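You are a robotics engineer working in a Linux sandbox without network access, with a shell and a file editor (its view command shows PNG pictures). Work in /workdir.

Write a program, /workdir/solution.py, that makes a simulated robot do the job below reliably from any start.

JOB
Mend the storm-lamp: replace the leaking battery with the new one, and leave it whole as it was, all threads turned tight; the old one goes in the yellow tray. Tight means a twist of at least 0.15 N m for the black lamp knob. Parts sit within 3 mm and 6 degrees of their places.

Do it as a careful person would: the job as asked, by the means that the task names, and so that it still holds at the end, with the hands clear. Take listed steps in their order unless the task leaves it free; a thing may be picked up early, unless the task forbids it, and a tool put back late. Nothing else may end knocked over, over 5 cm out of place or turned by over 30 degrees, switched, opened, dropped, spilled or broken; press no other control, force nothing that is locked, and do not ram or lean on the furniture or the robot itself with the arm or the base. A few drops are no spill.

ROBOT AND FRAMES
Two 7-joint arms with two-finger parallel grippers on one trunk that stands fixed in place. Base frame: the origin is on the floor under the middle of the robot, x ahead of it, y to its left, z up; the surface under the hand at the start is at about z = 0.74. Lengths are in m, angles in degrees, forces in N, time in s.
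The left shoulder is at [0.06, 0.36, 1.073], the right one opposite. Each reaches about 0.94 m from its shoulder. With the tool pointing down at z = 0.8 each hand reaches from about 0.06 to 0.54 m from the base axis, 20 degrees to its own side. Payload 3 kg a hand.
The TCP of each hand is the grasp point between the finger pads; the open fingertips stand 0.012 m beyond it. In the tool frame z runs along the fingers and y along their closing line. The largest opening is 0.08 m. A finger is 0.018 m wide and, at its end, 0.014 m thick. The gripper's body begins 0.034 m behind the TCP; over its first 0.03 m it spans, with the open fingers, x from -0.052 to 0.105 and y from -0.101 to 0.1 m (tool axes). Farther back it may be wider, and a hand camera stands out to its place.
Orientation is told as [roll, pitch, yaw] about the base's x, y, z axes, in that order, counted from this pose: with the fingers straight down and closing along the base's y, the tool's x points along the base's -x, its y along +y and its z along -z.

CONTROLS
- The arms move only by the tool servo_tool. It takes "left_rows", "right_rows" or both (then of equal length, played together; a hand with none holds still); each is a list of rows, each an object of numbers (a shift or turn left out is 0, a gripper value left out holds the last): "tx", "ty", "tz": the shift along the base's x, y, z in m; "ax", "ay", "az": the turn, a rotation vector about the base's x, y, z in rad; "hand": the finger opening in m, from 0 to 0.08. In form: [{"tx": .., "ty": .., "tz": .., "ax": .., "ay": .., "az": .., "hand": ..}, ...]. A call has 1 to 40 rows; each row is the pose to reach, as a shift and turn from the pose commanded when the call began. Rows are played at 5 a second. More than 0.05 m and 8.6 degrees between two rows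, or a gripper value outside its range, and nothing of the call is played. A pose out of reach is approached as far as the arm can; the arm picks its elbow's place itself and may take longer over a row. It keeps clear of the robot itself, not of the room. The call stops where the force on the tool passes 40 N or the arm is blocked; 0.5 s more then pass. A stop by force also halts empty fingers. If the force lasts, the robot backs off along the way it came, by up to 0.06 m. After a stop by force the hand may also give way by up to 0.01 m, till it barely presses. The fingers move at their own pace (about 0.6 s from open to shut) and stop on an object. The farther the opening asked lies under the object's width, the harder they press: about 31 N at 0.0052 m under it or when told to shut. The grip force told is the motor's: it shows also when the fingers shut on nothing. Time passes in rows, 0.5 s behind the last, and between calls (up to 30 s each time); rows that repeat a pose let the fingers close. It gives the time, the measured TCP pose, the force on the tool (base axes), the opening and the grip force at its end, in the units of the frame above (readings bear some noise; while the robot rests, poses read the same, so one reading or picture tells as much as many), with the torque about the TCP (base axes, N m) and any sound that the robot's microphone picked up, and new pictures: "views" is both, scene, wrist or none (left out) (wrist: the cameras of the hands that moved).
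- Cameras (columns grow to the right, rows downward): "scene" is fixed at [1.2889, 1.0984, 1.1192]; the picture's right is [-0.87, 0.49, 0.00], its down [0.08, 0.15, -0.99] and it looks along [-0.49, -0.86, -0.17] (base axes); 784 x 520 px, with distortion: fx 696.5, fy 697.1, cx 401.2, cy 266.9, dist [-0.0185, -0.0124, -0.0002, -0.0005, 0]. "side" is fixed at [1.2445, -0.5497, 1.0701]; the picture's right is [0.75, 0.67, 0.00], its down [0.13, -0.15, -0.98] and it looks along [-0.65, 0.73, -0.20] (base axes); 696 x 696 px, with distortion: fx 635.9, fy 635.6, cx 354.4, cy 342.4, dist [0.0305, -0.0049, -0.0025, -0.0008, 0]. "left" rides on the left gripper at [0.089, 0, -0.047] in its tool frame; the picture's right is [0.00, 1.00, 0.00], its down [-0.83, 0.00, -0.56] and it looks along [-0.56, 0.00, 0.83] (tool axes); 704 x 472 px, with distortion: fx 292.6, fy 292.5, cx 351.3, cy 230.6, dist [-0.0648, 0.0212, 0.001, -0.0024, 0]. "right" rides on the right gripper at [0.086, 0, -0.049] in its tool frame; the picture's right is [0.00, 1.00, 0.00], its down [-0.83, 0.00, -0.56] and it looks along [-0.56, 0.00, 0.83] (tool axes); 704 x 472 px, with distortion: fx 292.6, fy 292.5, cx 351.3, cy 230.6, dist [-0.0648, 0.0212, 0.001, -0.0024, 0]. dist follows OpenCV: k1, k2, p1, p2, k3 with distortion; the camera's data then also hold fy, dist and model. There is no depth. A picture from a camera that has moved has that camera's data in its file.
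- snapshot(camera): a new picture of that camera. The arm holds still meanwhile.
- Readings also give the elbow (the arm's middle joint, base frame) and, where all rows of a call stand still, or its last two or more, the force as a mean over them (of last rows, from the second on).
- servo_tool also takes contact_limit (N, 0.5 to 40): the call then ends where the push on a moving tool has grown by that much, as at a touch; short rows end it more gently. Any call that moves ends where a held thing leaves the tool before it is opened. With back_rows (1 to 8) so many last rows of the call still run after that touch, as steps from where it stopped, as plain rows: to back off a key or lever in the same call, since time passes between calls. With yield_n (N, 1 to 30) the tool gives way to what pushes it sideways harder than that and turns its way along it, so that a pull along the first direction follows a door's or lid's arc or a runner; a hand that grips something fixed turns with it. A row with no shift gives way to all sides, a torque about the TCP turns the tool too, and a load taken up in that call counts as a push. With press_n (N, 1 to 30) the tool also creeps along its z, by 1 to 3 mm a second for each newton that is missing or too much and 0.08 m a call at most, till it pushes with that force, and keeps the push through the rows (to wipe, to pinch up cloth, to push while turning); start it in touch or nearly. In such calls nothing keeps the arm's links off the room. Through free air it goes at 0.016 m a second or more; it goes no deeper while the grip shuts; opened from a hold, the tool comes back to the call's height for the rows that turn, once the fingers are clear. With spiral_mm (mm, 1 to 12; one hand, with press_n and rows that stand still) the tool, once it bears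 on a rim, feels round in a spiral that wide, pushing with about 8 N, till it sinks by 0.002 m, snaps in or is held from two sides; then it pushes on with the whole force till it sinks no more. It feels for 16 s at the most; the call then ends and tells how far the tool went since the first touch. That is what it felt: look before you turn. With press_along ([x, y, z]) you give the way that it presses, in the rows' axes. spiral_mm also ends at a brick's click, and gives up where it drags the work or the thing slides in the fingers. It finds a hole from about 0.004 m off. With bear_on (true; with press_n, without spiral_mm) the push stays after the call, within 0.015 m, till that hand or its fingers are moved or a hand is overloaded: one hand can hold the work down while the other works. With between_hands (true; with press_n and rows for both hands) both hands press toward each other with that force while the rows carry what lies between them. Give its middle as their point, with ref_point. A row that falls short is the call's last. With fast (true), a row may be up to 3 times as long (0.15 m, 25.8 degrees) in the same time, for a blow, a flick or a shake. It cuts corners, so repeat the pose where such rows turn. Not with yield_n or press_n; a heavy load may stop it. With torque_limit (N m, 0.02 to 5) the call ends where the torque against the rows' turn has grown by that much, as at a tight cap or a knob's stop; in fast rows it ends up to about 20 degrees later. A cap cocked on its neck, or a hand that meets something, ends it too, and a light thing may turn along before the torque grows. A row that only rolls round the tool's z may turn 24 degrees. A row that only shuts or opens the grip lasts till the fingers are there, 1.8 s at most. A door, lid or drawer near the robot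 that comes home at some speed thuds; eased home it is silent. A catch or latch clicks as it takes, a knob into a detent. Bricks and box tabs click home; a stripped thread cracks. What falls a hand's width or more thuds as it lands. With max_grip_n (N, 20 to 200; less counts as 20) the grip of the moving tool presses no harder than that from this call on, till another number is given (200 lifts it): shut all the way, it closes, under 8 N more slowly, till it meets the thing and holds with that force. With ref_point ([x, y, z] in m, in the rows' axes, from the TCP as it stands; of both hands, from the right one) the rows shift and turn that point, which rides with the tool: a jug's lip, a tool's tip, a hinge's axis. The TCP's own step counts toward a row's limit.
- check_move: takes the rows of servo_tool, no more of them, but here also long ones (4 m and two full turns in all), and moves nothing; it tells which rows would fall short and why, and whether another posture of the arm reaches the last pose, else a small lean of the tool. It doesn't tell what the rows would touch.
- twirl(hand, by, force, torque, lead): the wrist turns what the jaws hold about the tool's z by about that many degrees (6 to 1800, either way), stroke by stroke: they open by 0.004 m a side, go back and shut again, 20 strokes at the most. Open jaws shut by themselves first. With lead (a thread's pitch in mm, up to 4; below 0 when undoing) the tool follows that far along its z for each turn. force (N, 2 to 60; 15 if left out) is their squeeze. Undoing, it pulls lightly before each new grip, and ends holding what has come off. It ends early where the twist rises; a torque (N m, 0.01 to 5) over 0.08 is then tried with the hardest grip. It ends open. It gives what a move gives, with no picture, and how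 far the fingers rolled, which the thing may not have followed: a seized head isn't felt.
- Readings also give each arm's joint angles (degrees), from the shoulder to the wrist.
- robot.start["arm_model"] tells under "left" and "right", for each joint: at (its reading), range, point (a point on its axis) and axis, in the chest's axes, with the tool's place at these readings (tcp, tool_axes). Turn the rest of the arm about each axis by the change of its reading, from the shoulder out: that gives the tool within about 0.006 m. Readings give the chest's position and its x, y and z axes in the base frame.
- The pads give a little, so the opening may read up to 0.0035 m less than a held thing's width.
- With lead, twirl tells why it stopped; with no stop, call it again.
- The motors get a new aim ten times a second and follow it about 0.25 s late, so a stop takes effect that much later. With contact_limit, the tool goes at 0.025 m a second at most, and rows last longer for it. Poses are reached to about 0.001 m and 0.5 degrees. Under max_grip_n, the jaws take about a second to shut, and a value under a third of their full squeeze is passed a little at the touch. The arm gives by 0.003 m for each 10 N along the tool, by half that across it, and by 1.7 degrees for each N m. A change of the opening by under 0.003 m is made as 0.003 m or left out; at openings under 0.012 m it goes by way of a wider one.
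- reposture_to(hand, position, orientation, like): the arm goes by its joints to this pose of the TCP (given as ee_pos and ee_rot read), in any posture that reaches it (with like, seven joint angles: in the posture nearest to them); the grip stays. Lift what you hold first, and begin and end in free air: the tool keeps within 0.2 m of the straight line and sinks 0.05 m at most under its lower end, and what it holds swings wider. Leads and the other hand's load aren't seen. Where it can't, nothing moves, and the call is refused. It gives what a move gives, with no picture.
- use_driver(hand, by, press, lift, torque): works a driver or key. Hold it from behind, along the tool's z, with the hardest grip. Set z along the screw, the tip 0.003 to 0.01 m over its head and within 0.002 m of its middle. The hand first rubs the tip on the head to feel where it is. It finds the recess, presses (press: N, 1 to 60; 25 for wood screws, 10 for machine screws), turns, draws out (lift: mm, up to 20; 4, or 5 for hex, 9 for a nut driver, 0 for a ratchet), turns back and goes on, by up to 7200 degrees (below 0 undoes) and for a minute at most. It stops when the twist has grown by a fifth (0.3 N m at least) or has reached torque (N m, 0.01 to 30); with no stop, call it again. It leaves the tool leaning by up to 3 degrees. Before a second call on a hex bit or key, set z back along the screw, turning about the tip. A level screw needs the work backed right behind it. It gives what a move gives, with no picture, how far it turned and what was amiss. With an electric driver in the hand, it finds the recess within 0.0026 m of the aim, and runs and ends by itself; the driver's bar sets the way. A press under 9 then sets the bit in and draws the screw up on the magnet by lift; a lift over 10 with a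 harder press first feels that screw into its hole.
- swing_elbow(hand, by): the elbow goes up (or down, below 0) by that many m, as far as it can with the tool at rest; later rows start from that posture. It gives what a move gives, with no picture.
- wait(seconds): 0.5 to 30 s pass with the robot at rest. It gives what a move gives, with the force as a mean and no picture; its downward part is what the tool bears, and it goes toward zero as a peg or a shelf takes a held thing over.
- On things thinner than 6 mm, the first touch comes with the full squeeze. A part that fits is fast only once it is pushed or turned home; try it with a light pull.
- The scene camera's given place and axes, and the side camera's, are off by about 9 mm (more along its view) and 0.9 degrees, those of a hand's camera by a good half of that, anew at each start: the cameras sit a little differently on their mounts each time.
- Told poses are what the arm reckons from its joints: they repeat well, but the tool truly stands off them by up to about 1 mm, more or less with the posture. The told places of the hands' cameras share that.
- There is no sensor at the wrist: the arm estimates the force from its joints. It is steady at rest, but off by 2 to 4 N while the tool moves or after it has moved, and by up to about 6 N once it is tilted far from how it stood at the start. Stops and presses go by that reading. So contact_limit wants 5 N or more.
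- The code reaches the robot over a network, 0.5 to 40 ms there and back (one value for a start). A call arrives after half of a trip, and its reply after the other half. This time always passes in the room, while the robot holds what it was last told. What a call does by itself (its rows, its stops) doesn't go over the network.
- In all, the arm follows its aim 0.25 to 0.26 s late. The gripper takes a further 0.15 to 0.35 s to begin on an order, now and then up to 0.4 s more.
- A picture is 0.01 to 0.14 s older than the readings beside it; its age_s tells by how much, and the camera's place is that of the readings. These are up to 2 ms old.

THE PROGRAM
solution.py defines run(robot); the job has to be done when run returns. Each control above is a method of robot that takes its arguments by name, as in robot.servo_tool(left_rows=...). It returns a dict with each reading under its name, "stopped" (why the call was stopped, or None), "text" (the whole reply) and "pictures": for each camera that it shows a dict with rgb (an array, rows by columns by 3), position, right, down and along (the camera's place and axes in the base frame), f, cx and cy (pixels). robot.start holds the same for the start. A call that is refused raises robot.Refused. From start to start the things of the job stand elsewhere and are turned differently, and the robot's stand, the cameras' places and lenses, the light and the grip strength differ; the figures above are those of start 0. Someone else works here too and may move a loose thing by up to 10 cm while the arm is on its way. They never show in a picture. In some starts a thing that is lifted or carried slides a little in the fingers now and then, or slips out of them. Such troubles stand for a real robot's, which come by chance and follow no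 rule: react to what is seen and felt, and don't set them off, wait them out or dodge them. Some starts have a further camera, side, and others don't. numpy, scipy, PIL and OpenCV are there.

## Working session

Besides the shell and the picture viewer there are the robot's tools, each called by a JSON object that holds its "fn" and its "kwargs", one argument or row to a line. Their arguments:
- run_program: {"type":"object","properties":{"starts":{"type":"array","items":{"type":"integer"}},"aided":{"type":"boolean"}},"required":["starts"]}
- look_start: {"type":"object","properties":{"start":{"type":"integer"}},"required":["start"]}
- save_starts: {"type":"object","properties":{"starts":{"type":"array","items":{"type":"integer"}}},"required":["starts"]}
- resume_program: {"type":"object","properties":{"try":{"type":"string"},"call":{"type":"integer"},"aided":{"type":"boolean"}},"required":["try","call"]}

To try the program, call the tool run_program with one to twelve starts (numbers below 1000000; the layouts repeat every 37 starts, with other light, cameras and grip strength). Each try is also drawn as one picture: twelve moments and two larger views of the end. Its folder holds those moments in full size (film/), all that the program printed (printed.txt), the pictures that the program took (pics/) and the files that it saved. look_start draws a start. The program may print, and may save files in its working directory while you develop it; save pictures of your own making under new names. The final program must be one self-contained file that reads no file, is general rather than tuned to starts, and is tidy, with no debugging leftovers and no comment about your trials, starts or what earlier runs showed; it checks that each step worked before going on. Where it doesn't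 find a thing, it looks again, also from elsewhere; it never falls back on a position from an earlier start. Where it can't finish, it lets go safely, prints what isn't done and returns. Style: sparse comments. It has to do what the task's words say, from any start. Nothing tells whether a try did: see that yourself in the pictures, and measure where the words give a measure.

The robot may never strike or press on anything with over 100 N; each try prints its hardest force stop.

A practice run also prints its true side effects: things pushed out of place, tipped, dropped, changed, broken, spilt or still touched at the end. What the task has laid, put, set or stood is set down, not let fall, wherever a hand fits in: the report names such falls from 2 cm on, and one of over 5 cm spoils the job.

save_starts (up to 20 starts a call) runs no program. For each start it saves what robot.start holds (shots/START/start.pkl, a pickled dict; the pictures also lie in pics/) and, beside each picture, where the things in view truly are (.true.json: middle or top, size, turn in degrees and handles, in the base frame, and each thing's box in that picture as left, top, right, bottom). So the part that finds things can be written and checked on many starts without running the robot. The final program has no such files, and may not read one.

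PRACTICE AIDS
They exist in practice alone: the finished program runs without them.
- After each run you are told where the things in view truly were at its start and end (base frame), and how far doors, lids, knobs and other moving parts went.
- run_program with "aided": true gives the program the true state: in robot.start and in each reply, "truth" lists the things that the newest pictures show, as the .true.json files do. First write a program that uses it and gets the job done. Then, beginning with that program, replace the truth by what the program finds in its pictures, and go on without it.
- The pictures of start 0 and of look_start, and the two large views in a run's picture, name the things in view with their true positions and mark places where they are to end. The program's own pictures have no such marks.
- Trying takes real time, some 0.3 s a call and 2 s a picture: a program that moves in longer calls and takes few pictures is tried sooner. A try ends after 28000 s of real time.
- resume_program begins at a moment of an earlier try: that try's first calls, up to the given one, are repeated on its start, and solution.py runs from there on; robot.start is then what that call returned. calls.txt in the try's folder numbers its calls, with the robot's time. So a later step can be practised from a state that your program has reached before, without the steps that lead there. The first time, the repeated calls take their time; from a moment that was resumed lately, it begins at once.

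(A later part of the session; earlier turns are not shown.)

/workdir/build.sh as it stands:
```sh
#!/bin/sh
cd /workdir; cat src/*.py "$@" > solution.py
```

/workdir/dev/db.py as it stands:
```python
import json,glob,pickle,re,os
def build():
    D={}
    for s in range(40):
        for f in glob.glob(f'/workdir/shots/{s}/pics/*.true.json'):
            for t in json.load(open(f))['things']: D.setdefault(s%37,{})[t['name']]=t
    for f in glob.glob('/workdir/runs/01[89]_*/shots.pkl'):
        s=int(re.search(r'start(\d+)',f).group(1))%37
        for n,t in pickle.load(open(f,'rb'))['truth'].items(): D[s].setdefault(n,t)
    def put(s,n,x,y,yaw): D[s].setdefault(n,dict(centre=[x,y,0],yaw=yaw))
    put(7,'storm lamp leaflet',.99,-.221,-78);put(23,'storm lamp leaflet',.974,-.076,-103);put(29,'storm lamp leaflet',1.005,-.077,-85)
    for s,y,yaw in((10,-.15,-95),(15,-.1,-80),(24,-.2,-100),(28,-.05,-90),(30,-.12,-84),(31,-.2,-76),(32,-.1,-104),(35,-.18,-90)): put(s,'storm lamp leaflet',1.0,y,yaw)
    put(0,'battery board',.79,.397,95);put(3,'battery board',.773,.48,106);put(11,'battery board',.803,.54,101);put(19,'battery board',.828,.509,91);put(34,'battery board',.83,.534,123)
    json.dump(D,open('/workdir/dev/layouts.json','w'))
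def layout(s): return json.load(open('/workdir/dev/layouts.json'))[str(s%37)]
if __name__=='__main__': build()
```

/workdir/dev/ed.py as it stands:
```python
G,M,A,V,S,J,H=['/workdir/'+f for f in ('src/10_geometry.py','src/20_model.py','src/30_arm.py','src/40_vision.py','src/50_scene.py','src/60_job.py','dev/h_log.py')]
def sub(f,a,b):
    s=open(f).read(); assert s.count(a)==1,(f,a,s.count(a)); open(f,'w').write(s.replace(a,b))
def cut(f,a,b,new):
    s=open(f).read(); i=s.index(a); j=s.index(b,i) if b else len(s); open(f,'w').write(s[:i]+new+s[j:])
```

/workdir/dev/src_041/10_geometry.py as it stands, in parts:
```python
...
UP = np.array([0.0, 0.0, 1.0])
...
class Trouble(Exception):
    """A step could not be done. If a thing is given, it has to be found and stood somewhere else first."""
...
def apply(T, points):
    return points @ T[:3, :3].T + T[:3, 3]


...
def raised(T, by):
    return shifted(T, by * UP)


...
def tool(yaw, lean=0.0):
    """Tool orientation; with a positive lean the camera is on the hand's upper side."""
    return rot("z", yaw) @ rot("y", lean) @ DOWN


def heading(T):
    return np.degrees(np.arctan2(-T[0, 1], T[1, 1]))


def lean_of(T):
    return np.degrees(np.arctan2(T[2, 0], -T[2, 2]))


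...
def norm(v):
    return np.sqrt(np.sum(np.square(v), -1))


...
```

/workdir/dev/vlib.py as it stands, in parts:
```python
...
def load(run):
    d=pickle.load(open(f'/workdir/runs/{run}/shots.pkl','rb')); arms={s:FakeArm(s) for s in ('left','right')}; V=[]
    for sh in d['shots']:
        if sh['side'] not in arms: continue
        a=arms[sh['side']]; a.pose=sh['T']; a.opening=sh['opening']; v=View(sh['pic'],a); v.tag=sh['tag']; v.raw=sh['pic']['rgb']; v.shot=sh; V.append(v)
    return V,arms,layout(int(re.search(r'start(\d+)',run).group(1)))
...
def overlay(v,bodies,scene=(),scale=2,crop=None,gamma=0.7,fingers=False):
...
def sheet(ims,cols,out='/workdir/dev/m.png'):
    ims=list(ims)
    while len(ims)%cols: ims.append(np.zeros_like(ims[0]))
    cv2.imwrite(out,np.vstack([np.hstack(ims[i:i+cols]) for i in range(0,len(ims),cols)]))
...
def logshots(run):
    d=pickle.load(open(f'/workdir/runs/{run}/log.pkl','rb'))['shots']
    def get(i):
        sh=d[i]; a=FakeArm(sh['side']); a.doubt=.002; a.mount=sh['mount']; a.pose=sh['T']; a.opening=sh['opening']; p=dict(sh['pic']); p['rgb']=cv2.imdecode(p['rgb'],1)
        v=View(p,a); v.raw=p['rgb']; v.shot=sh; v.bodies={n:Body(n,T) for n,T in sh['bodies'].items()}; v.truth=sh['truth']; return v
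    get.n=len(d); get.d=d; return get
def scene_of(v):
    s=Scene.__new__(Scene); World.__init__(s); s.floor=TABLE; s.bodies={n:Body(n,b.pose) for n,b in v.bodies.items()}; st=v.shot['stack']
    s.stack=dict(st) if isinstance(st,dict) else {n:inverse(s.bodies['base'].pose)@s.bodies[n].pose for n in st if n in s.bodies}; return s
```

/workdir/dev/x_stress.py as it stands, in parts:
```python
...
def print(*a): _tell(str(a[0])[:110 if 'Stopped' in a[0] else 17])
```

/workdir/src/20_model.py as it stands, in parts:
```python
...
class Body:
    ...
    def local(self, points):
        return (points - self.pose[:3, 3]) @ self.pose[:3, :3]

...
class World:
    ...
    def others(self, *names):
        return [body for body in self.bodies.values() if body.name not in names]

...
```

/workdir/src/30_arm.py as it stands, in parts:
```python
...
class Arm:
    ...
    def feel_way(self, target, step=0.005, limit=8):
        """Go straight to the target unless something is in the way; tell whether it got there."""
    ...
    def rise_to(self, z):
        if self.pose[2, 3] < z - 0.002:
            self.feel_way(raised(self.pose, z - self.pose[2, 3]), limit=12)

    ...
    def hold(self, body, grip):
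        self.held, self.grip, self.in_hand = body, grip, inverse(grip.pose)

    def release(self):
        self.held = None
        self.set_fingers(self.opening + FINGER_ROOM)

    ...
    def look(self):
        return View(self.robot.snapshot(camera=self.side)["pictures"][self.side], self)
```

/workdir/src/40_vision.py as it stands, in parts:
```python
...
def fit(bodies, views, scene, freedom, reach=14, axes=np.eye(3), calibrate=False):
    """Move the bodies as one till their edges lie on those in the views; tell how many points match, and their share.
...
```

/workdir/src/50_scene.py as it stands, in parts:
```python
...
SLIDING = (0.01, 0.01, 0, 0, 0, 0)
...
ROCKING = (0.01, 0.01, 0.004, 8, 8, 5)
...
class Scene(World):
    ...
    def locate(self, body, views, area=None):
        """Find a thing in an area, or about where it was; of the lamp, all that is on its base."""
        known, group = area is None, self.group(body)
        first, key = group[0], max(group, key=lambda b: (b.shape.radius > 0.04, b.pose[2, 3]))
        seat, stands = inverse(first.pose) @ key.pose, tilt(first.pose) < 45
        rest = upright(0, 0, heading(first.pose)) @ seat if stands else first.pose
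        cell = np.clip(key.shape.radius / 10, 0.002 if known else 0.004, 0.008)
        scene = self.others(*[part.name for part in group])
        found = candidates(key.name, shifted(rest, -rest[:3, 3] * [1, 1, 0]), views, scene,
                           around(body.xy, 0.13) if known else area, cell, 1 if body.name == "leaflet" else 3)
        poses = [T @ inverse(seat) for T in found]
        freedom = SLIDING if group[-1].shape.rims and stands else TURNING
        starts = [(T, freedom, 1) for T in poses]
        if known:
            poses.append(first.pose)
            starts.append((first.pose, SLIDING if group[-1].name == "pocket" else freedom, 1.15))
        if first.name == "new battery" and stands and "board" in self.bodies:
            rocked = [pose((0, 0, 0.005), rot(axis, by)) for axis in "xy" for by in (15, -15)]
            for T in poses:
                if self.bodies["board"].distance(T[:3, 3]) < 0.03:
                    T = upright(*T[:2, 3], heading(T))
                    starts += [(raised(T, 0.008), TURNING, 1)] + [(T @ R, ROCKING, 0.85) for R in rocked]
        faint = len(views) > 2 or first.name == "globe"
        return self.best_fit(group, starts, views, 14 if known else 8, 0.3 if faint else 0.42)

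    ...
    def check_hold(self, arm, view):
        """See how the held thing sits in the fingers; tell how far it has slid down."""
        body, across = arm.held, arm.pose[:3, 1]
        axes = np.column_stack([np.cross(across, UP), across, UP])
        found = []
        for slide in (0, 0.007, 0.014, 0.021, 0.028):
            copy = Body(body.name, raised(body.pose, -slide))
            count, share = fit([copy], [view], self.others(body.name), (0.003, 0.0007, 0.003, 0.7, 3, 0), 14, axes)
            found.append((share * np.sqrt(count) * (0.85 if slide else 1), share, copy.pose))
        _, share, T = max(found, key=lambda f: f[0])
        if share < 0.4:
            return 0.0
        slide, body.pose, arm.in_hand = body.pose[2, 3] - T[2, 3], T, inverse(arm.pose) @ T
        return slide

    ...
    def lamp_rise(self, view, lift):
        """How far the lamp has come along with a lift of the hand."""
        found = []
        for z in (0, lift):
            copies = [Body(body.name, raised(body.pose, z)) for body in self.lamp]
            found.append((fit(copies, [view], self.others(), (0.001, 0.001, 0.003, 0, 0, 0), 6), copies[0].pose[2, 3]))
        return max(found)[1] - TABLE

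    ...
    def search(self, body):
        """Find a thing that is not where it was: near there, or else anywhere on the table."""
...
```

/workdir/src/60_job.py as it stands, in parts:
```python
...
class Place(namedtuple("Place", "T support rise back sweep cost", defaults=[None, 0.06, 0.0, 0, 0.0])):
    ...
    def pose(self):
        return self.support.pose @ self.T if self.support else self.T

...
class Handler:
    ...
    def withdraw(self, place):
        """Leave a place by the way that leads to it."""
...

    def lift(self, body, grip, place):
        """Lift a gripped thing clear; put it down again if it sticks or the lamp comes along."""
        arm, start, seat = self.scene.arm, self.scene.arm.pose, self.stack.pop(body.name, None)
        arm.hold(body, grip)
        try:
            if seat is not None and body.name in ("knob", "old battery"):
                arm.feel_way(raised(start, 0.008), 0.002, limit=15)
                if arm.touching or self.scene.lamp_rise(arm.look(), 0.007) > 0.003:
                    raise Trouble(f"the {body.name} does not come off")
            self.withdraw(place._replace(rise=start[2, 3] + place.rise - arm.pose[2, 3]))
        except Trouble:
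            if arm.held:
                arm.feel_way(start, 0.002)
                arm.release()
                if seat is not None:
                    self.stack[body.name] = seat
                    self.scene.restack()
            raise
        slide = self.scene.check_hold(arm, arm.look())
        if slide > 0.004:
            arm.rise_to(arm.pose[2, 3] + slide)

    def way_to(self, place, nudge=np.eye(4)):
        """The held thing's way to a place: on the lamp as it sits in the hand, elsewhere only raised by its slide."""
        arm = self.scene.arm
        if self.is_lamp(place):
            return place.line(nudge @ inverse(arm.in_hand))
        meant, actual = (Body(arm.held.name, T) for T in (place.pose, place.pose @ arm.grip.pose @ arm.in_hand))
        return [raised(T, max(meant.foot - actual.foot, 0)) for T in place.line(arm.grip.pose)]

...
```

View /workdir/dev/m.png

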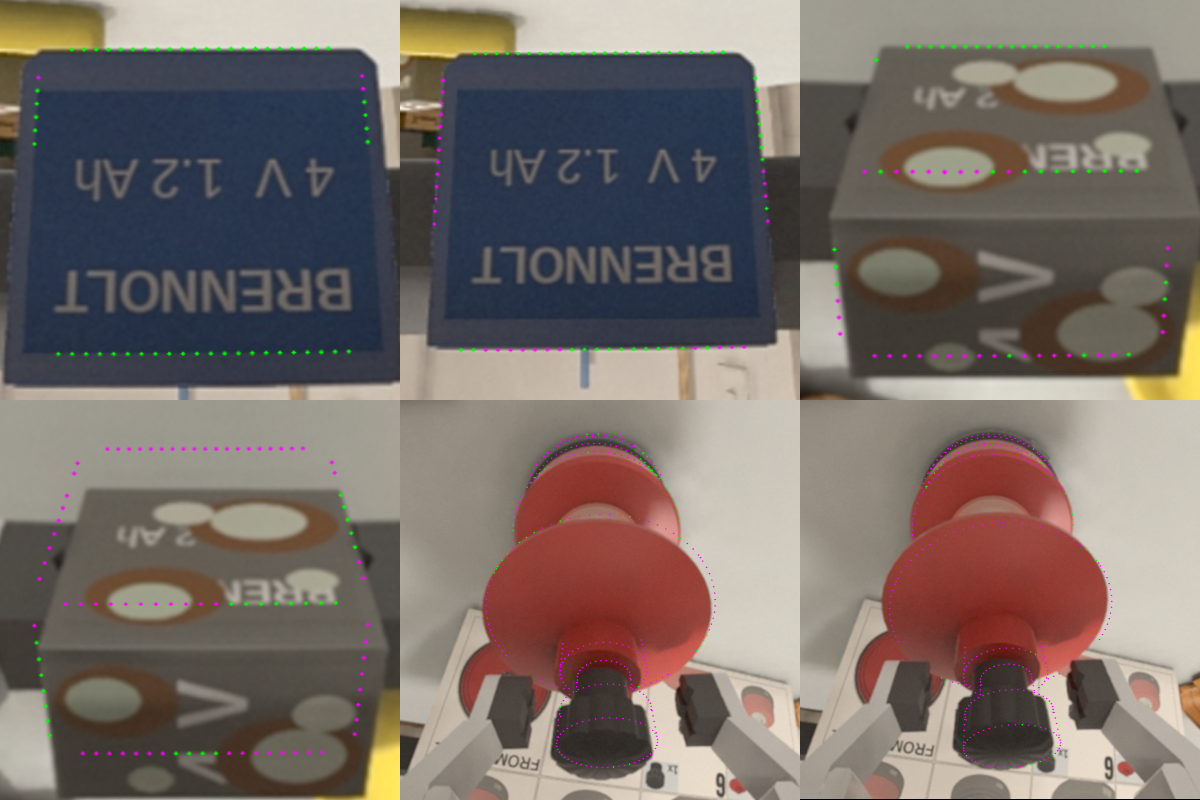

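```bash
cd /workdir/dev && cat > hold_eval.py <<'E'
from vlib import *
def variants(sc,v,body):
    across=v.tool[:3,1]; axes=np.column_stack([np.cross(across,UP),across,UP]); out=[]
    for slide,reach in ((0,14),(0,5),(.007,14),(.014,14),(.021,14),(.028,14)):
        c=Body(body.name,raised(body.pose,-slide)); n,s=fit([c],[v],sc.others(body.name),(0.003,0.0007,0.003,0.7,3,0),reach,axes)
        side=norm((apply(c.pose,body.local(v.tool[:3,3]))-v.tool[:3,3])[:2])
        out.append((s*np.sqrt(n)*(0.85 if slide else 1),s,c.pose,side))
    return out,axes
res=[]
runs=sorted(os.path.basename(os.path.dirname(f)) for f in glob.glob('/workdir/runs/*/log.pkl') if re.search(r'/0(3[6-9]|4[01])_',f))[int(sys.argv[1])::2]
for run in runs:
    g=logshots(run)
    for i,sh in enumerate(g.d):
        if not sh['held'] or sh['held'] not in sh['truth']: continue
        v=g(i); sc=scene_of(v); b=sc.bodies[sh['held']]; t=sh['truth'][sh['held']]
        out,axes=variants(sc,v,b)
        err=lambda T:(apply(T,t['size'][2]/2*UP)-t['centre'])@axes*1000
        res.append(dict(run=run,i=i,name=sh['held'],tag=sh['tag'],prior=err(b.pose),out=[(o[0],o[1],err(o[2]),o[3]) for o in out],lean=lean_of(v.tool),tilt=t['tilt']))
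pickle.dump(res,open(f'/tmp/hold{sys.argv[1]}.pkl','wb'))
E
(python hold_eval.py 0 &) ; python hold_eval.py 1; sleep 30; cat > hold_sum.py <<'E'
import pickle,numpy as np
np.set_printoptions(precision=1,suppress=True)
r=pickle.load(open('/tmp/hold0.pkl','rb'))+pickle.load(open('/tmp/hold1.pkl','rb')); print(len(r))
def pick(x,use,sig):
    o=max([x['out'][k] for k in use],key=lambda o:o[0]*np.exp(-.5*(o[3]/sig)**2)); return o[2] if o[1]>=.4 else x['prior']
for sel,f in (('pocket',lambda x:abs(x['lean']+35)<2),('batt',lambda x:'batt' in x['name']),*[(n,lambda x,n=n:x['name']==n) for n in ('knob','hood','globe','housing')]):
    s=[x for x in r if f(x) and x['tilt']<30]; print(sel,len(s))
    for n,use,sig in (('old',(0,2,3,4,5),1),('both',range(6),1),('pen6',range(6),.006),('pen4',range(6),.004)):
        e=np.array([pick(x,use,sig) for x in s]); print('   ',n,np.median(abs(e),0),(abs(e)>2).sum(0),(abs(e)>3).sum(0),(abs(e)>5).sum(0))
E
python hold_sum.py
```

```text
1355
pocket 171
    old [0.5 0.4 0.3] [4 0 0] [2 0 0] [0 0 0]
    both [0.5 0.4 0.3] [3 0 0] [1 0 0] [0 0 0]
    pen6 [0.5 0.4 0.3] [3 0 0] [1 0 0] [0 0 0]
    pen4 [0.5 0.4 0.3] [4 0 0] [2 0 0] [0 0 0]
batt 454
    old [0.9 0.4 0.5] [95  4 47] [26  0 15] [0 0 2]
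    both [0.9 0.4 0.5] [91  4 44] [24  0 15] [1 0 2]
    pen6 [0.8 0.4 0.5] [90  4 44] [24  0 15] [1 0 2]
    pen4 [0.8 0.4 0.5] [89  4 42] [25  0 14] [1 0 2]
knob 334
    old [1.5 0.5 1.5] [106   0  50] [11  0  2] [1 0 0]
    both [1.5 0.6 1.5] [108   0  49] [11  0  1] [1 0 0]
    pen6 [1.5 0.6 1.5] [108   0  49] [10  0  0] [0 0 0]
    pen4 [1.5 0.6 1.5] [108   0  49] [10  0  0] [0 0 0]
hood 157
    old [0.5 0.4 0.4] [1 0 0] [0 0 0] [0 0 0]
    both [0.5 0.4 0.4] [0 0 0] [0 0 0] [0 0 0]
    pen6 [0.5 0.4 0.4] [0 0 0] [0 0 0] [0 0 0]
    pen4 [0.5 0.4 0.4] [0 0 0] [0 0 0] [0 0 0]
globe 166
    old [0.5 0.4 0.7] [1 0 7] [0 0 1] [0 0 0]
    both [0.5 0.4 0.7] [1 0 5] [0 0 0] [0 0 0]
    pen6 [0.5 0.4 0.7] [1 0 5] [0 0 1] [0 0 1]
    pen4 [0.5 0.4 0.7] [1 0 6] [0 0 3] [0 0 2]
housing 166
    old [0.5 0.3 0.6] [3 0 0] [3 0 0] [0 0 0]
    both [0.5 0.3 0.6] [3 0 0] [3 0 0] [0 0 0]
    pen6 [0.5 0.3 0.6] [4 0 0] [4 0 0] [0 0 0]
    pen4 [0.5 0.3 0.6] [4 0 1] [4 0 0] [0 0 0]
```

```bash
cd /workdir/dev && python - <<'E'
from ed import *
cut(S,'''        for slide in (0, 0.007, 0.014, 0.021, 0.028):''','''        _, share, T = max(found''','''        for slide, reach in ((0, 5), (0, 14), (0.007, 14), (0.014, 14), (0.021, 14), (0.028, 14)):
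            copy = Body(body.name, raised(body.pose, -slide))
            count, share = fit([copy], [view], self.others(body.name), (0.003, 0.0007, 0.003, 0.7, 3, 0), reach, axes)
            aside = norm((apply(copy.pose, body.local(arm.pose[:3, 3])) - arm.pose[:3, 3])[:2])
            likely = (0.85 if slide else 1) * np.exp(-(aside / 0.01) ** 2)
            found.append((share * np.sqrt(count) * likely, share, copy.pose))
''')
cut(J,'''    def lift(self, body''','''    def way_to''','''    def lift(self, body, grip, place):
        """Lift a gripped thing clear; put it down again if it sticks, brings the lamp along or slides far."""
        arm, start, stood = self.scene.arm, self.scene.arm.pose, body.pose
        seat = self.stack.pop(body.name, None)
        arm.hold(body, grip)
        try:
            if seat is not None and body.name in ("knob", "old battery"):
                arm.feel_way(raised(start, 0.008), 0.002, limit=15)
                if arm.touching or self.scene.lamp_rise(arm.look(), 0.007) > 0.003:
                    raise Trouble(f"the {body.name} does not come off")
            self.withdraw(place._replace(rise=start[2, 3] + place.rise - arm.pose[2, 3]))
            slide = self.scene.check_hold(arm, arm.look())
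            if slide > 0.01 and seat is None:
                raise Trouble(f"the {body.name} slides in the fingers")
        except Trouble:
            if arm.held:
                arm.feel_way(start, 0.002)
                arm.release()
                body.pose = stood
                if seat is not None:
                    self.stack[body.name] = seat
            raise
        if slide > 0.004:
            arm.rise_to(arm.pose[2, 3] + slide)

''')
E
python - <<'E'
from vlib import *
g=logshots('042_start202'); ims=[]
for i in (6,7,8,9,10,11,12,13,14,15,16,24):
    v=g(i); sc=scene_of(v); L=sc.lamp
    c=[Body(b.name,b.pose) for b in L]; q=fit(c,[v],[],SLIDING,14)
    d=[Body(b.name,b.pose) for b in L]; q2=fit(d,[v],[],ROCKING,14)
    print(i,v.shot['tag'][:20],round(heading(v.tool)),np.round(q,2),(c[0].pose[:3,3]-L[0].pose[:3,3])*1000,'|',np.round(q2,2),(d[0].pose[:3,3]-L[0].pose[:3,3])*1000,d[0].pose[:2,2]*57.3)
    if i in (9,12,13): ims+= [overlay(v,c,crop=500),overlay(v,d,crop=500)]
sheet(ims[::2]+ims[1::2],3)
E
```

```text
6 take_stock<go<insist 105 [170.3    0.67] [-2.25 -7.39  0.  ] | [214.03   0.82] [-1.5  -8.16  0.01] [-0.41  0.54]
7 take_stock<go<insist -30 [174.66   0.68] [-2.12  7.42  0.  ] | [218.79   0.84] [-3.69  6.65 -0.37] [0.67 0.24]
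8 take_stock<go<insist -165 [185.16   0.72] [ 6.7  -3.02  0.  ] | [202.07   0.79] [ 7.38 -2.99  0.17] [-0.4  -0.07]
9 seize<unscrew<take_o -165 [189.23   0.65] [-1.23 -0.67  0.  ] | [232.03   0.78] [-0.61 -2.04  0.54] [-0.14  0.6 ]
10 seize<unscrew<take_o -165 [166.74   0.52] [0.08 0.64 0.  ] | [246.31   0.76] [ 0.7  -0.66  1.06] [-0.1   0.57]
11 wind_back<unscrew<ta -165 [165.64   0.5 ] [ 0.39 -1.43  0.  ] | [217.5    0.65] [ 0.87 -2.6   1.2 ] [-0.08  0.58]
12 wind_back<unscrew<ta -165 [185.07   0.52] [1.84 3.22 0.  ] | [225.11   0.63] [2.11 1.42 0.42] [0.   0.65]
13 wind_back<unscrew<ta -165 [123.78   0.35] [-2.75  0.67  0.  ] | [201.12   0.57] [-1.43 -1.49  2.74] [0.14 0.88]
14 seize<unscrew<take_o -165 [181.54   0.58] [-2.59  0.61  0.  ] | [201.38   0.64] [-1.55 -0.81  0.67] [-0.21  0.53]
15 seize<unscrew<take_o -165 [172.08   0.5 ] [0.09 0.22 0.  ] | [205.74   0.6 ] [ 1.16 -2.1   1.74] [0.09 0.84]
16 wind_back<unscrew<ta -165 [151.9    0.43] [ 0.06 -0.42  0.  ] | [213.86   0.6 ] [ 1.3  -2.19  0.94] [-0.35  0.79]
24 seize<transfer<take_ 45 [238.57   0.75] [ 0.84 -0.74  0.  ] | [250.71   0.79] [ 0.64 -0.59 -0.77] [0.24 0.11]
```

View /workdir/dev/m.png

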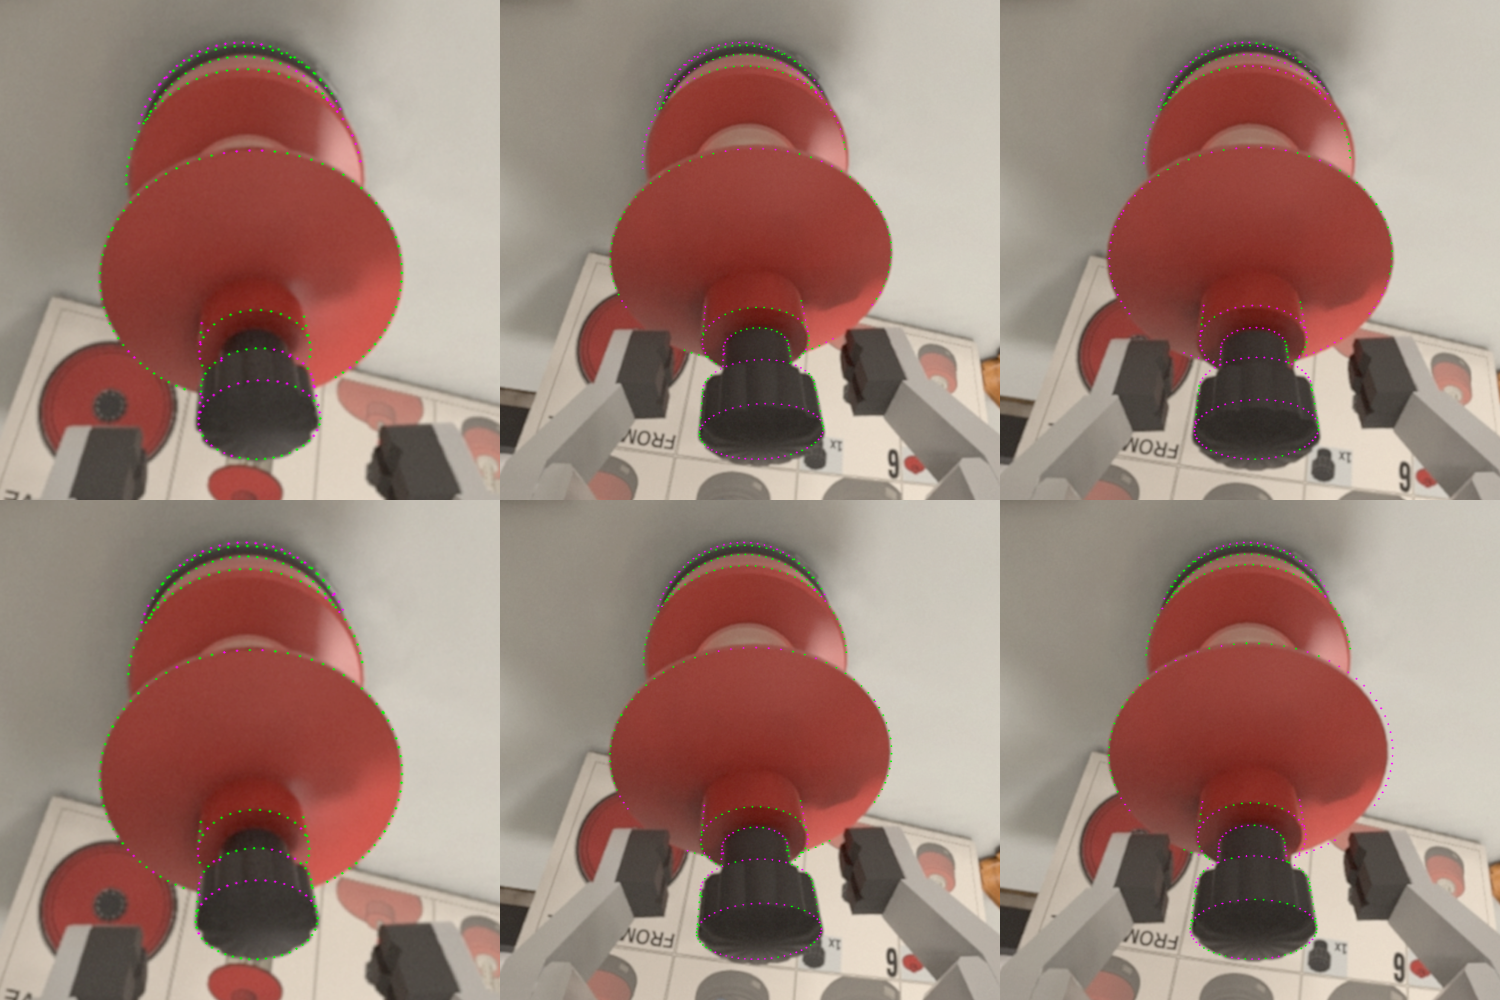

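```bash
cd /workdir/dev && python - <<'E'
from ed import *
sub(S,'''        faint = len(views) > 2 or first.name == "globe"
''','''        faint = len(views) > 2 or first.name == "globe" or first.name == "base" and key.name == "hood"
''')
E
cd .. && ./build.sh dev/h_log.py && cd dev && python fake.py 3 | cut -c1-100
```

```text
3 ok 319 calls 19 s [3, 2, 1, 0, 3, 0, 2, 1, 0, 2, 0, 1, 1, 2, 0] [] 
      kno270:0.42 kno270:0.42 kno:0.49>0.11 hoo:0.06>0.1 glo:0.15>0.14 hou:0.33>0.28 old:0.34>0.19+ 
```

{"fn": "run_program", "kwargs": {
  "starts": [212,213,214,215,216,217,218,219,220,221,222,223]
}}

```text
start 212: the program ran to its end; ended at 910 s after 561 calls; force stops 0; side effects: none; picture: runs/043_start212/film.png
truly, at the start (base frame, m): storm lamp base middle [0.773, 0.043, 0.831], turned 72.0 degrees; new battery middle [0.853, 0.296, 0.757], turned -4.0 degrees; red lamp housing middle [0.773, 0.043, 0.816], turned 72.0 degrees; frosted lamp globe middle [0.773, 0.043, 0.845], turned 72.0 degrees; red lamp hood middle [0.773, 0.043, 0.893], turned 72.0 degrees; black lamp knob middle [0.773, 0.043, 0.923], turned 72.0 degrees; scrap top [0.882, -0.197, 0.744], turned 91.0 degrees; small orange t-shirt middle [0.638, -0.296, 0.773], its own corners (two of the hem, then the upper outer ends) [[0.703, -0.29, 0.741], [0.655, -0.294, 0.741], [0.605, -0.196, 0.741], [0.692, -0.369, 0.741]], the middle of its top edge [0.558, -0.283, 0.742], 19% lying open; storm lamp leaflet middle [0.532, 0.136, 0.873], turned 86.0 degrees
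truly, at the end (base frame, m): storm lamp base middle [0.777, 0.039, 0.831], turned 71.0 degrees; new battery middle [0.784, 0.061, 0.783], turned 71.0 degrees; red lamp housing middle [0.776, 0.039, 0.816], turned 74.0 degrees; frosted lamp globe middle [0.776, 0.039, 0.845], turned 71.0 degrees; red lamp hood middle [0.777, 0.039, 0.893], turned 66.0 degrees; black lamp knob middle [0.777, 0.039, 0.923], turned -145.0 degrees; leaking battery middle [0.882, -0.199, 0.761], turned 106.0 degrees; scrap top [0.882, -0.197, 0.744], turned 91.0 degrees
[180 301s] TROUBLE taking the housing off : the housing slipped out of the fingers <  [0.77, 0.04, 0.9]
[197 328s] #40 fallen True 4 housing ? True [(555, 0.85)] cpu 5
[552 896s] tight 0.18 0.27. 0.44. 0.49. 0.26.
[560 910s] The lamp is whole
[560 910s] end cpu 55

start 213: the program ran to its end; ended at 1014 s after 648 calls; force stops 0; side effects: none; picture: runs/043_start213/film.png
truly, at the start (base frame, m): storm lamp base middle [0.715, -0.117, 0.831], turned -60.0 degrees; new battery middle [0.833, -0.376, 0.757], turned -158.0 degrees; red lamp housing middle [0.715, -0.117, 0.816], turned -60.0 degrees; frosted lamp globe middle [0.715, -0.117, 0.845], turned -60.0 degrees; red lamp hood middle [0.715, -0.117, 0.893], turned -60.0 degrees; black lamp knob middle [0.715, -0.117, 0.923], turned -60.0 degrees; scrap top [0.698, 0.224, 0.744], turned -74.0 degrees; battery board middle [0.694, -0.345, 0.744], turned -105.0 degrees; yellow tray middle [0.698, 0.224, 0.751], turned -74.0 degrees
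truly, at the end (base frame, m): storm lamp base middle [0.718, -0.116, 0.831], turned -61.0 degrees; new battery middle [0.73, -0.138, 0.783], turned -61.0 degrees; red lamp housing middle [0.718, -0.117, 0.816], turned -60.0 degrees; frosted lamp globe middle [0.718, -0.117, 0.845], turned -59.0 degrees; red lamp hood middle [0.717, -0.117, 0.893], turned -57.0 degrees; black lamp knob middle [0.718, -0.116, 0.923], turned 173.0 degrees; leaking battery middle [0.701, 0.225, 0.761], turned 46.0 degrees; scrap top [0.698, 0.224, 0.744], turned -74.0 degrees
[162 258s] #32 hold [ -0.7  -0.6 -19.4] [-0.  -0.2  0. ] globe ? [(116, 0.47), (114, 0.48), (103, 0.47), (136, 0.65), (132, 0.63), (132, 0.63)]
[266 427s] #55 hold [ -1.6   0.3 -18.3] [-0.1  1.1  0. ] new battery ? [(44, 0.49), (44, 0.49), (41, 0.5), (58, 0.78), (54, 0.76), (32, 0.46)]
[266 427s] TROUBLE putting the new battery in : the new battery slides in the fingers <  [0.83, -0.38, 0.82]
[282 458s] TROUBLE putting the new battery in : the new battery slipped out of the fingers <  [0.79, -0.3, 0.82]
[294 479s] #62 fallen True 4 new battery ? False [(163, 0.85)] cpu 4
[304 497s] TROUBLE putting the new battery in : the new battery slipped out of the fingers <  [0.82, -0.34, 0.8]
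[314 521s] #68 fallen True 4 new battery ? False [(133, 0.77)] cpu 2
[345 571s] #77 fallen True 4 new battery ? False [(130, 0.83)] cpu 1
[641 1004s] tight 0.19 0.28. 0.31. 0.39. 0.41.
[648 1014s] The lamp is whole
[648 1014s] end cpu 61

start 214: the program ran to its end; ended at 775 s after 502 calls; force stops 0; side effects: none; picture: runs/043_start214/film.png
truly, at the start (base frame, m): storm lamp base middle [0.736, -0.174, 0.831], turned -152.0 degrees; new battery middle [0.686, -0.329, 0.757], turned 111.0 degrees; red lamp housing middle [0.736, -0.174, 0.816], turned -152.0 degrees; frosted lamp globe middle [0.736, -0.174, 0.845], turned -152.0 degrees; red lamp hood middle [0.736, -0.174, 0.893], turned -152.0 degrees; black lamp knob middle [0.736, -0.174, 0.923], turned -152.0 degrees; scrap top [0.774, 0.253, 0.744], turned -112.0 degrees; battery board middle [0.778, -0.358, 0.744], turned -93.0 degrees; yellow tray middle [0.774, 0.253, 0.751], turned -112.0 degrees
truly, at the end (base frame, m): storm lamp base middle [0.736, -0.174, 0.831], turned -152.0 degrees; new battery middle [0.714, -0.185, 0.783], turned -152.0 degrees; red lamp housing middle [0.736, -0.173, 0.816], turned -154.0 degrees; frosted lamp globe middle [0.736, -0.173, 0.845], turned -154.0 degrees; red lamp hood middle [0.736, -0.174, 0.893], turned -152.0 degrees; black lamp knob middle [0.736, -0.174, 0.923], turned 76.0 degrees; leaking battery middle [0.773, 0.253, 0.761], turned -112.0 degrees; scrap top [0.774, 0.253, 0.744], turned -112.0 degrees
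[496 766s] tight 0.10 0.11 0.45 0.40. 0.45. 0.41. 0.36.
[502 775s] The lamp is whole
[502 775s] end cpu 42

start 215: the program ran to its end; ended at 905 s after 622 calls; force stops 0; side effects: none; picture: runs/043_start215/film.png
truly, at the start (base frame, m): storm lamp base middle [0.75, -0.083, 0.831], turned -110.0 degrees; new battery middle [0.736, -0.453, 0.757], turned 89.0 degrees; red lamp housing middle [0.75, -0.083, 0.816], turned -110.0 degrees; frosted lamp globe middle [0.75, -0.083, 0.845], turned -110.0 degrees; red lamp hood middle [0.75, -0.083, 0.893], turned -110.0 degrees; black lamp knob middle [0.75, -0.083, 0.923], turned -110.0 degrees; scrap top [0.795, 0.14, 0.744], turned -105.0 degrees; battery board middle [0.742, -0.348, 0.744], turned -70.0 degrees
truly, at the end (base frame, m): storm lamp base middle [0.753, -0.082, 0.831], turned -113.0 degrees; new battery middle [0.744, -0.104, 0.783], turned -113.0 degrees; red lamp housing middle [0.753, -0.083, 0.816], turned -115.0 degrees; frosted lamp globe middle [0.754, -0.083, 0.845], turned -115.0 degrees; red lamp hood middle [0.753, -0.082, 0.893], turned -115.0 degrees; black lamp knob middle [0.753, -0.082, 0.923], turned 123.0 degrees; leaking battery middle [0.796, 0.141, 0.761], turned 135.0 degrees; scrap top [0.795, 0.14, 0.744], turned -105.0 degrees
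[609 892s] tight 0.31 0.38. 0.40. 0.33. 0.45.
[617 905s] The lamp is whole
[617 905s] end cpu 49

start 216: the program ran to its end; ended at 836 s after 544 calls; force stops 0; side effects: none; picture: runs/043_start216/film.png
truly, at the start (base frame, m): storm lamp base middle [0.636, -0.2, 0.831], turned -124.0 degrees; new battery middle [0.821, -0.315, 0.757], turned 18.0 degrees; red lamp housing middle [0.636, -0.2, 0.816], turned -124.0 degrees; frosted lamp globe middle [0.636, -0.2, 0.845], turned -124.0 degrees; red lamp hood middle [0.636, -0.2, 0.893], turned -124.0 degrees; black lamp knob middle [0.636, -0.2, 0.923], turned -124.0 degrees; scrap top [0.787, 0.216, 0.744], turned -74.0 degrees; battery board middle [0.69, -0.382, 0.744], turned -71.0 degrees; yellow tray middle [0.787, 0.216, 0.751], turned -74.0 degrees; small orange t-shirt middle [0.962, 0.296, 0.773], its own corners (two of the hem, then the upper outer ends) [[0.897, 0.29, 0.741], [0.945, 0.293, 0.741], [0.995, 0.196, 0.741], [0.908, 0.369, 0.741]], the middle of its top edge [1.042, 0.283, 0.742], 19% lying open
truly, at the end (base frame, m): storm lamp base middle [0.639, -0.2, 0.831], turned -122.0 degrees; new battery middle [0.626, -0.22, 0.783], turned -122.0 degrees; red lamp housing middle [0.638, -0.2, 0.816], turned -122.0 degrees; frosted lamp globe middle [0.638, -0.2, 0.845], turned -122.0 degrees; red lamp hood middle [0.638, -0.2, 0.893], turned -122.0 degrees; black lamp knob middle [0.639, -0.2, 0.923], turned 101.0 degrees; leaking battery middle [0.787, 0.216, 0.761], turned -134.0 degrees; scrap top [0.787, 0.216, 0.744], turned -74.0 degrees
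[537 824s] tight 0.17 0.15. 0.38 0.34. 0.41. 0.40. 0.50.
[544 836s] The lamp is whole
[544 836s] end cpu 46

start 217: the program ran to its end; ended at 887 s after 581 calls; force stops 0; side effects: none; picture: runs/043_start217/film.png
truly, at the start (base frame, m): storm lamp base middle [0.685, -0.141, 0.831], turned -68.0 degrees; new battery middle [0.728, -0.334, 0.757], turned -83.0 degrees; red lamp housing middle [0.685, -0.141, 0.816], turned -68.0 degrees; frosted lamp globe middle [0.685, -0.141, 0.845], turned -68.0 degrees; red lamp hood middle [0.685, -0.141, 0.893], turned -68.0 degrees; black lamp knob middle [0.685, -0.141, 0.923], turned -68.0 degrees; scrap top [0.785, 0.174, 0.744], turned -79.0 degrees; yellow tray middle [0.785, 0.174, 0.751], turned -79.0 degrees
truly, at the end (base frame, m): storm lamp base middle [0.685, -0.139, 0.831], turned -67.0 degrees; new battery middle [0.695, -0.16, 0.783], turned -67.0 degrees; red lamp housing middle [0.685, -0.138, 0.816], turned -70.0 degrees; frosted lamp globe middle [0.686, -0.138, 0.845], turned -69.0 degrees; red lamp hood middle [0.685, -0.139, 0.893], turned -70.0 degrees; black lamp knob middle [0.685, -0.139, 0.923], turned 155.0 degrees; leaking battery middle [0.785, 0.173, 0.761], turned 42.0 degrees; scrap top [0.785, 0.174, 0.744], turned -79.0 degrees
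[574 876s] tight 0.11 0.35 0.29. 0.50. 0.39. 0.41.
[581 887s] The lamp is whole
[581 887s] end cpu 49

start 218: the program ran to its end; ended at 857 s after 552 calls; force stops 0; side effects: none; picture: runs/043_start218/film.png
truly, at the start (base frame, m): storm lamp base middle [0.748, 0.228, 0.831], turned 70.0 degrees; new battery middle [0.865, 0.336, 0.757], turned -155.0 degrees; red lamp housing middle [0.748, 0.228, 0.816], turned 70.0 degrees; frosted lamp globe middle [0.748, 0.228, 0.845], turned 70.0 degrees; red lamp hood middle [0.748, 0.228, 0.893], turned 70.0 degrees; black lamp knob middle [0.748, 0.228, 0.923], turned 70.0 degrees; scrap top [0.765, -0.176, 0.744], turned 97.0 degrees; storm lamp leaflet middle [0.539, 0.222, 0.873], turned 90.0 degrees; small orange t-shirt middle [0.588, -0.246, 0.773], its own corners (two of the hem, then the upper outer ends) [[0.653, -0.24, 0.741], [0.605, -0.244, 0.741], [0.555, -0.146, 0.741], [0.642, -0.319, 0.741]], the middle of its top edge [0.508, -0.233, 0.742], 19% lying open; yellow tray middle [0.765, -0.176, 0.751], turned 97.0 degrees
truly, at the end (base frame, m): storm lamp base middle [0.75, 0.229, 0.831], turned 69.0 degrees; new battery middle [0.759, 0.251, 0.783], turned 69.0 degrees; red lamp housing middle [0.751, 0.228, 0.816], turned 66.0 degrees; frosted lamp globe middle [0.751, 0.229, 0.845], turned 69.0 degrees; red lamp hood middle [0.75, 0.229, 0.893], turned 68.0 degrees; black lamp knob middle [0.75, 0.229, 0.923], turned -51.0 degrees; leaking battery middle [0.763, -0.175, 0.761], turned -23.0 degrees; scrap top [0.765, -0.176, 0.744], turned 97.0 degrees
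[374 623s] #80 hold [ 0.   0.  -4.7] [-0.7 -0.5 -0. ] hood ? [(16, 0.16), (77, 0.81), (78, 0.82), (78, 0.82), (34, 0.34), (10, 0.08)]
[546 848s] tight 0.20 0.24. 0.21. 0.27. 0.24. 0.37. 0.36.
[552 857s] The lamp is whole
[552 857s] end cpu 54

start 219: the program ran to its end; ended at 852 s after 531 calls; force stops 0; side effects: none; picture: runs/043_start219/film.png
truly, at the start (base frame, m): storm lamp base middle [0.845, 0.308, 0.831], turned 117.0 degrees; new battery middle [0.818, 0.541, 0.765], turned -162.0 degrees; red lamp housing middle [0.845, 0.308, 0.816], turned 117.0 degrees; frosted lamp globe middle [0.845, 0.308, 0.845], turned 117.0 degrees; red lamp hood middle [0.845, 0.308, 0.893], turned 117.0 degrees; black lamp knob middle [0.845, 0.308, 0.923], turned 117.0 degrees; scrap top [0.852, -0.1, 0.744], turned 103.0 degrees; storm lamp leaflet middle [0.579, 0.344, 0.873], turned 77.0 degrees; small orange t-shirt middle [0.638, -0.146, 0.773], its own corners (two of the hem, then the upper outer ends) [[0.703, -0.14, 0.741], [0.655, -0.144, 0.741], [0.605, -0.046, 0.741], [0.692, -0.219, 0.741]], the middle of its top edge [0.558, -0.133, 0.742], 19% lying open
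truly, at the end (base frame, m): storm lamp base middle [0.847, 0.308, 0.831], turned 119.0 degrees; new battery middle [0.837, 0.328, 0.783], turned 119.0 degrees; red lamp housing middle [0.848, 0.307, 0.816], turned 119.0 degrees; frosted lamp globe middle [0.848, 0.307, 0.845], turned 119.0 degrees; red lamp hood middle [0.847, 0.307, 0.893], turned 118.0 degrees; black lamp knob middle [0.847, 0.308, 0.923], turned 104.0 degrees; leaking battery middle [0.851, -0.1, 0.761], turned 27.0 degrees; scrap top [0.852, -0.1, 0.744], turned 103.0 degrees
[523 839s] tight 0.19 0.22. 0.26. 0.32. 0.31. 0.28. 0.28.
[531 852s] The lamp is whole
[531 852s] end cpu 50

start 220: the program ran to its end; ended at 886 s after 579 calls; force stops 0; side effects: none; picture: runs/043_start220/film.png
truly, at the start (base frame, m): storm lamp base middle [0.727, -0.145, 0.831], turned -61.0 degrees; new battery middle [0.693, -0.547, 0.765], turned 20.0 degrees; red lamp housing middle [0.727, -0.145, 0.816], turned -61.0 degrees; frosted lamp globe middle [0.727, -0.145, 0.845], turned -61.0 degrees; red lamp hood middle [0.727, -0.145, 0.893], turned -61.0 degrees; black lamp knob middle [0.727, -0.145, 0.923], turned -61.0 degrees; scrap top [0.762, 0.139, 0.744], turned -83.0 degrees; battery board middle [0.704, -0.503, 0.744], turned -97.0 degrees; yellow tray middle [0.762, 0.139, 0.751], turned -83.0 degrees
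truly, at the end (base frame, m): storm lamp base middle [0.728, -0.143, 0.831], turned -62.0 degrees; new battery middle [0.739, -0.165, 0.783], turned -62.0 degrees; red lamp housing middle [0.729, -0.143, 0.816], turned -65.0 degrees; frosted lamp globe middle [0.729, -0.144, 0.845], turned -65.0 degrees; red lamp hood middle [0.728, -0.144, 0.893], turned -67.0 degrees; black lamp knob middle [0.728, -0.143, 0.923], turned 169.0 degrees; leaking battery middle [0.761, 0.141, 0.761], turned 157.0 degrees; scrap top [0.762, 0.139, 0.744], turned -83.0 degrees
[573 876s] tight 0.18 0.34. 0.27. 0.41. 0.30.
[579 886s] The lamp is whole
[579 886s] end cpu 49

start 221: the program ran to its end; ended at 1029 s after 608 calls; force stops 0; side effects: sl globe on the floor; picture: runs/043_start221/film.png
truly, at the start (base frame, m): storm lamp base middle [0.74, 0.134, 0.831], turned 81.0 degrees; new battery middle [0.827, 0.327, 0.761], turned -2.0 degrees; red lamp housing middle [0.74, 0.134, 0.816], turned 81.0 degrees; frosted lamp globe middle [0.74, 0.134, 0.845], turned 81.0 degrees; red lamp hood middle [0.74, 0.134, 0.893], turned 81.0 degrees; black lamp knob middle [0.74, 0.134, 0.923], turned 81.0 degrees; scrap top [0.77, -0.181, 0.744], turned 104.0 degrees; storm lamp leaflet middle [0.488, 0.199, 0.873], turned 85.0 degrees; small orange t-shirt middle [0.588, -0.246, 0.773], its own corners (two of the hem, then the upper outer ends) [[0.653, -0.24, 0.741], [0.605, -0.244, 0.741], [0.555, -0.146, 0.741], [0.642, -0.319, 0.741]], the middle of its top edge [0.508, -0.233, 0.742], 19% lying open; yellow tray middle [0.77, -0.181, 0.751], turned 104.0 degrees
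truly, at the end (base frame, m): storm lamp base middle [0.74, 0.134, 0.831], turned 81.0 degrees; new battery middle [0.743, 0.158, 0.783], turned 81.0 degrees; red lamp housing middle [0.74, 0.133, 0.816], turned 81.0 degrees; frosted lamp globe middle [1.835, 0.619, 0.029], turned 21.0 degrees; red lamp hood middle [0.66, 0.501, 0.757], turned 81.0 degrees; black lamp knob middle [0.701, 0.301, 0.752], turned -9.0 degrees; leaking battery middle [0.768, -0.182, 0.761], turned -16.0 degrees; scrap top [0.77, -0.181, 0.744], turned 104.0 degrees
[333 543s] TROUBLE putting the globe back : the globe slipped out of the fingers <  [0.7, 0.22, 0.97]
[347 568s] #75 fallen False 4 globe ? False [(130, 0.28)] cpu 3
[366 597s] #81 fallen True 6 globe ? False [(130, 0.51)] cpu 5
[375 616s] #85 fallen True 4 globe ? False [(264, 0.43)] cpu 2
[394 653s] #90 fallen False 4 globe ? False [(176, 0.29)] cpu 1
[412 681s] #96 fallen True 6 globe ? False [(132, 0.49)] cpu 5
[423 702s] #100 fallen True 4 globe ? False [(228, 0.52)] cpu 2
[427 712s] TROUBLE putting the globe back : the left arm can't move the globe where it has to go <  [0.35, 0.56, 1.22]
[438 728s] #104 fallen True 4 globe ? False [(233, 0.32)] cpu 2
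[451 753s] #109 fallen True 4 globe ? False [(234, 0.49)] cpu 2
[471 784s] #116 fallen True 4 globe ? False [(232, 0.36)] cpu 2
[484 808s] #121 fallen True 4 globe ? False [(245, 0.45)] cpu 2
[498 831s] TROUBLE putting the globe back : the globe could not be gripped <  [0.74, -0.13, 0.84]
[510 854s] #129 fallen True 4 globe ? False [(226, 0.52)] cpu 2
[510 854s] TROUBLE putting the globe back : the right arm can't move the globe where it has to go <  [0.75, -0.06, 0.93]
[521 879s] #133 fallen True 4 globe ? False [(231, 0.46)] cpu 2
[584 978s] TROUBLE putting the globe back : the globe could not be gripped <  [0.75, -0.14, 0.84]
[600 1007s] #149 fallen True 4 globe ? False [(209, 0.52)] cpu 2
[600 1007s] TROUBLE putting the globe back : the right arm can't move the globe where it has to go <  [0.76, -0.06, 0.93]
[608 1029s] Stopped because the right arm can't move the globe where it has to go. Not done: putting the globe back, putti
[608 1029s] end cpu 113

start 222: the program ran to its end; ended at 852 s after 549 calls; force stops 0; side effects: none; picture: runs/043_start222/film.png
truly, at the start (base frame, m): storm lamp base middle [0.756, 0.13, 0.831], turned 61.0 degrees; new battery middle [0.736, 0.371, 0.762], turned 80.0 degrees; red lamp housing middle [0.756, 0.13, 0.816], turned 61.0 degrees; frosted lamp globe middle [0.756, 0.13, 0.845], turned 61.0 degrees; red lamp hood middle [0.756, 0.13, 0.893], turned 61.0 degrees; black lamp knob middle [0.756, 0.13, 0.923], turned 61.0 degrees; scrap top [0.764, -0.155, 0.744], turned 61.0 degrees; storm lamp leaflet middle [0.486, 0.135, 0.873], turned 95.0 degrees; small orange t-shirt middle [0.588, -0.246, 0.773], its own corners (two of the hem, then the upper outer ends) [[0.653, -0.24, 0.741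], [0.605, -0.244, 0.741], [0.555, -0.146, 0.741], [0.642, -0.319, 0.741]], the middle of its top edge [0.508, -0.233, 0.742], 19% lying open
truly, at the end (base frame, m): storm lamp base middle [0.76, 0.13, 0.831], turned 54.0 degrees; new battery middle [0.774, 0.15, 0.783], turned 54.0 degrees; red lamp housing middle [0.759, 0.13, 0.816], turned 54.0 degrees; frosted lamp globe middle [0.759, 0.13, 0.845], turned 54.0 degrees; red lamp hood middle [0.759, 0.13, 0.893], turned 55.0 degrees; black lamp knob middle [0.76, 0.13, 0.923], turned -72.0 degrees; leaking battery middle [0.767, -0.155, 0.761], turned 60.0 degrees; scrap top [0.764, -0.155, 0.744], turned 61.0 degrees
[542 840s] tight 0.12 0.25 0.27. 0.32. 0.40. 0.28.
[549 852s] The lamp is whole
[549 852s] end cpu 51

start 223: the program ran to its end; ended at 870 s after 560 calls; force stops 0; side effects: none; picture: runs/043_start223/film.png
truly, at the start (base frame, m): storm lamp base middle [0.765, 0.169, 0.831], turned 157.0 degrees; new battery middle [0.724, 0.32, 0.757], turned 49.0 degrees; red lamp housing middle [0.765, 0.169, 0.816], turned 157.0 degrees; frosted lamp globe middle [0.765, 0.169, 0.845], turned 157.0 degrees; red lamp hood middle [0.765, 0.169, 0.893], turned 157.0 degrees; black lamp knob middle [0.765, 0.169, 0.923], turned 157.0 degrees; scrap top [0.765, -0.222, 0.744], turned 80.0 degrees; small orange t-shirt middle [0.588, -0.296, 0.773], its own corners (two of the hem, then the upper outer ends) [[0.653, -0.29, 0.741], [0.605, -0.294, 0.741], [0.555, -0.196, 0.741], [0.642, -0.369, 0.741]], the middle of its top edge [0.508, -0.283, 0.742], 19% lying open; yellow tray middle [0.765, -0.222, 0.751], turned 80.0 degrees; storm lamp leaflet middle [0.546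, 0.057, 0.873], turned 85.0 degrees
truly, at the end (base frame, m): storm lamp base middle [0.767, 0.165, 0.831], turned 158.0 degrees; new battery middle [0.744, 0.174, 0.783], turned 158.0 degrees; red lamp housing middle [0.766, 0.165, 0.816], turned 157.0 degrees; frosted lamp globe middle [0.765, 0.165, 0.845], turned 158.0 degrees; red lamp hood middle [0.766, 0.165, 0.893], turned 157.0 degrees; black lamp knob middle [0.767, 0.165, 0.923], turned 41.0 degrees; leaking battery middle [0.762, -0.223, 0.761], turned -85.0 degrees; scrap top [0.765, -0.222, 0.744], turned 80.0 degrees
[553 859s] tight 0.27 0.30. 0.37. 0.35. 0.29.
[560 870s] The lamp is whole
[560 870s] end cpu 52
```

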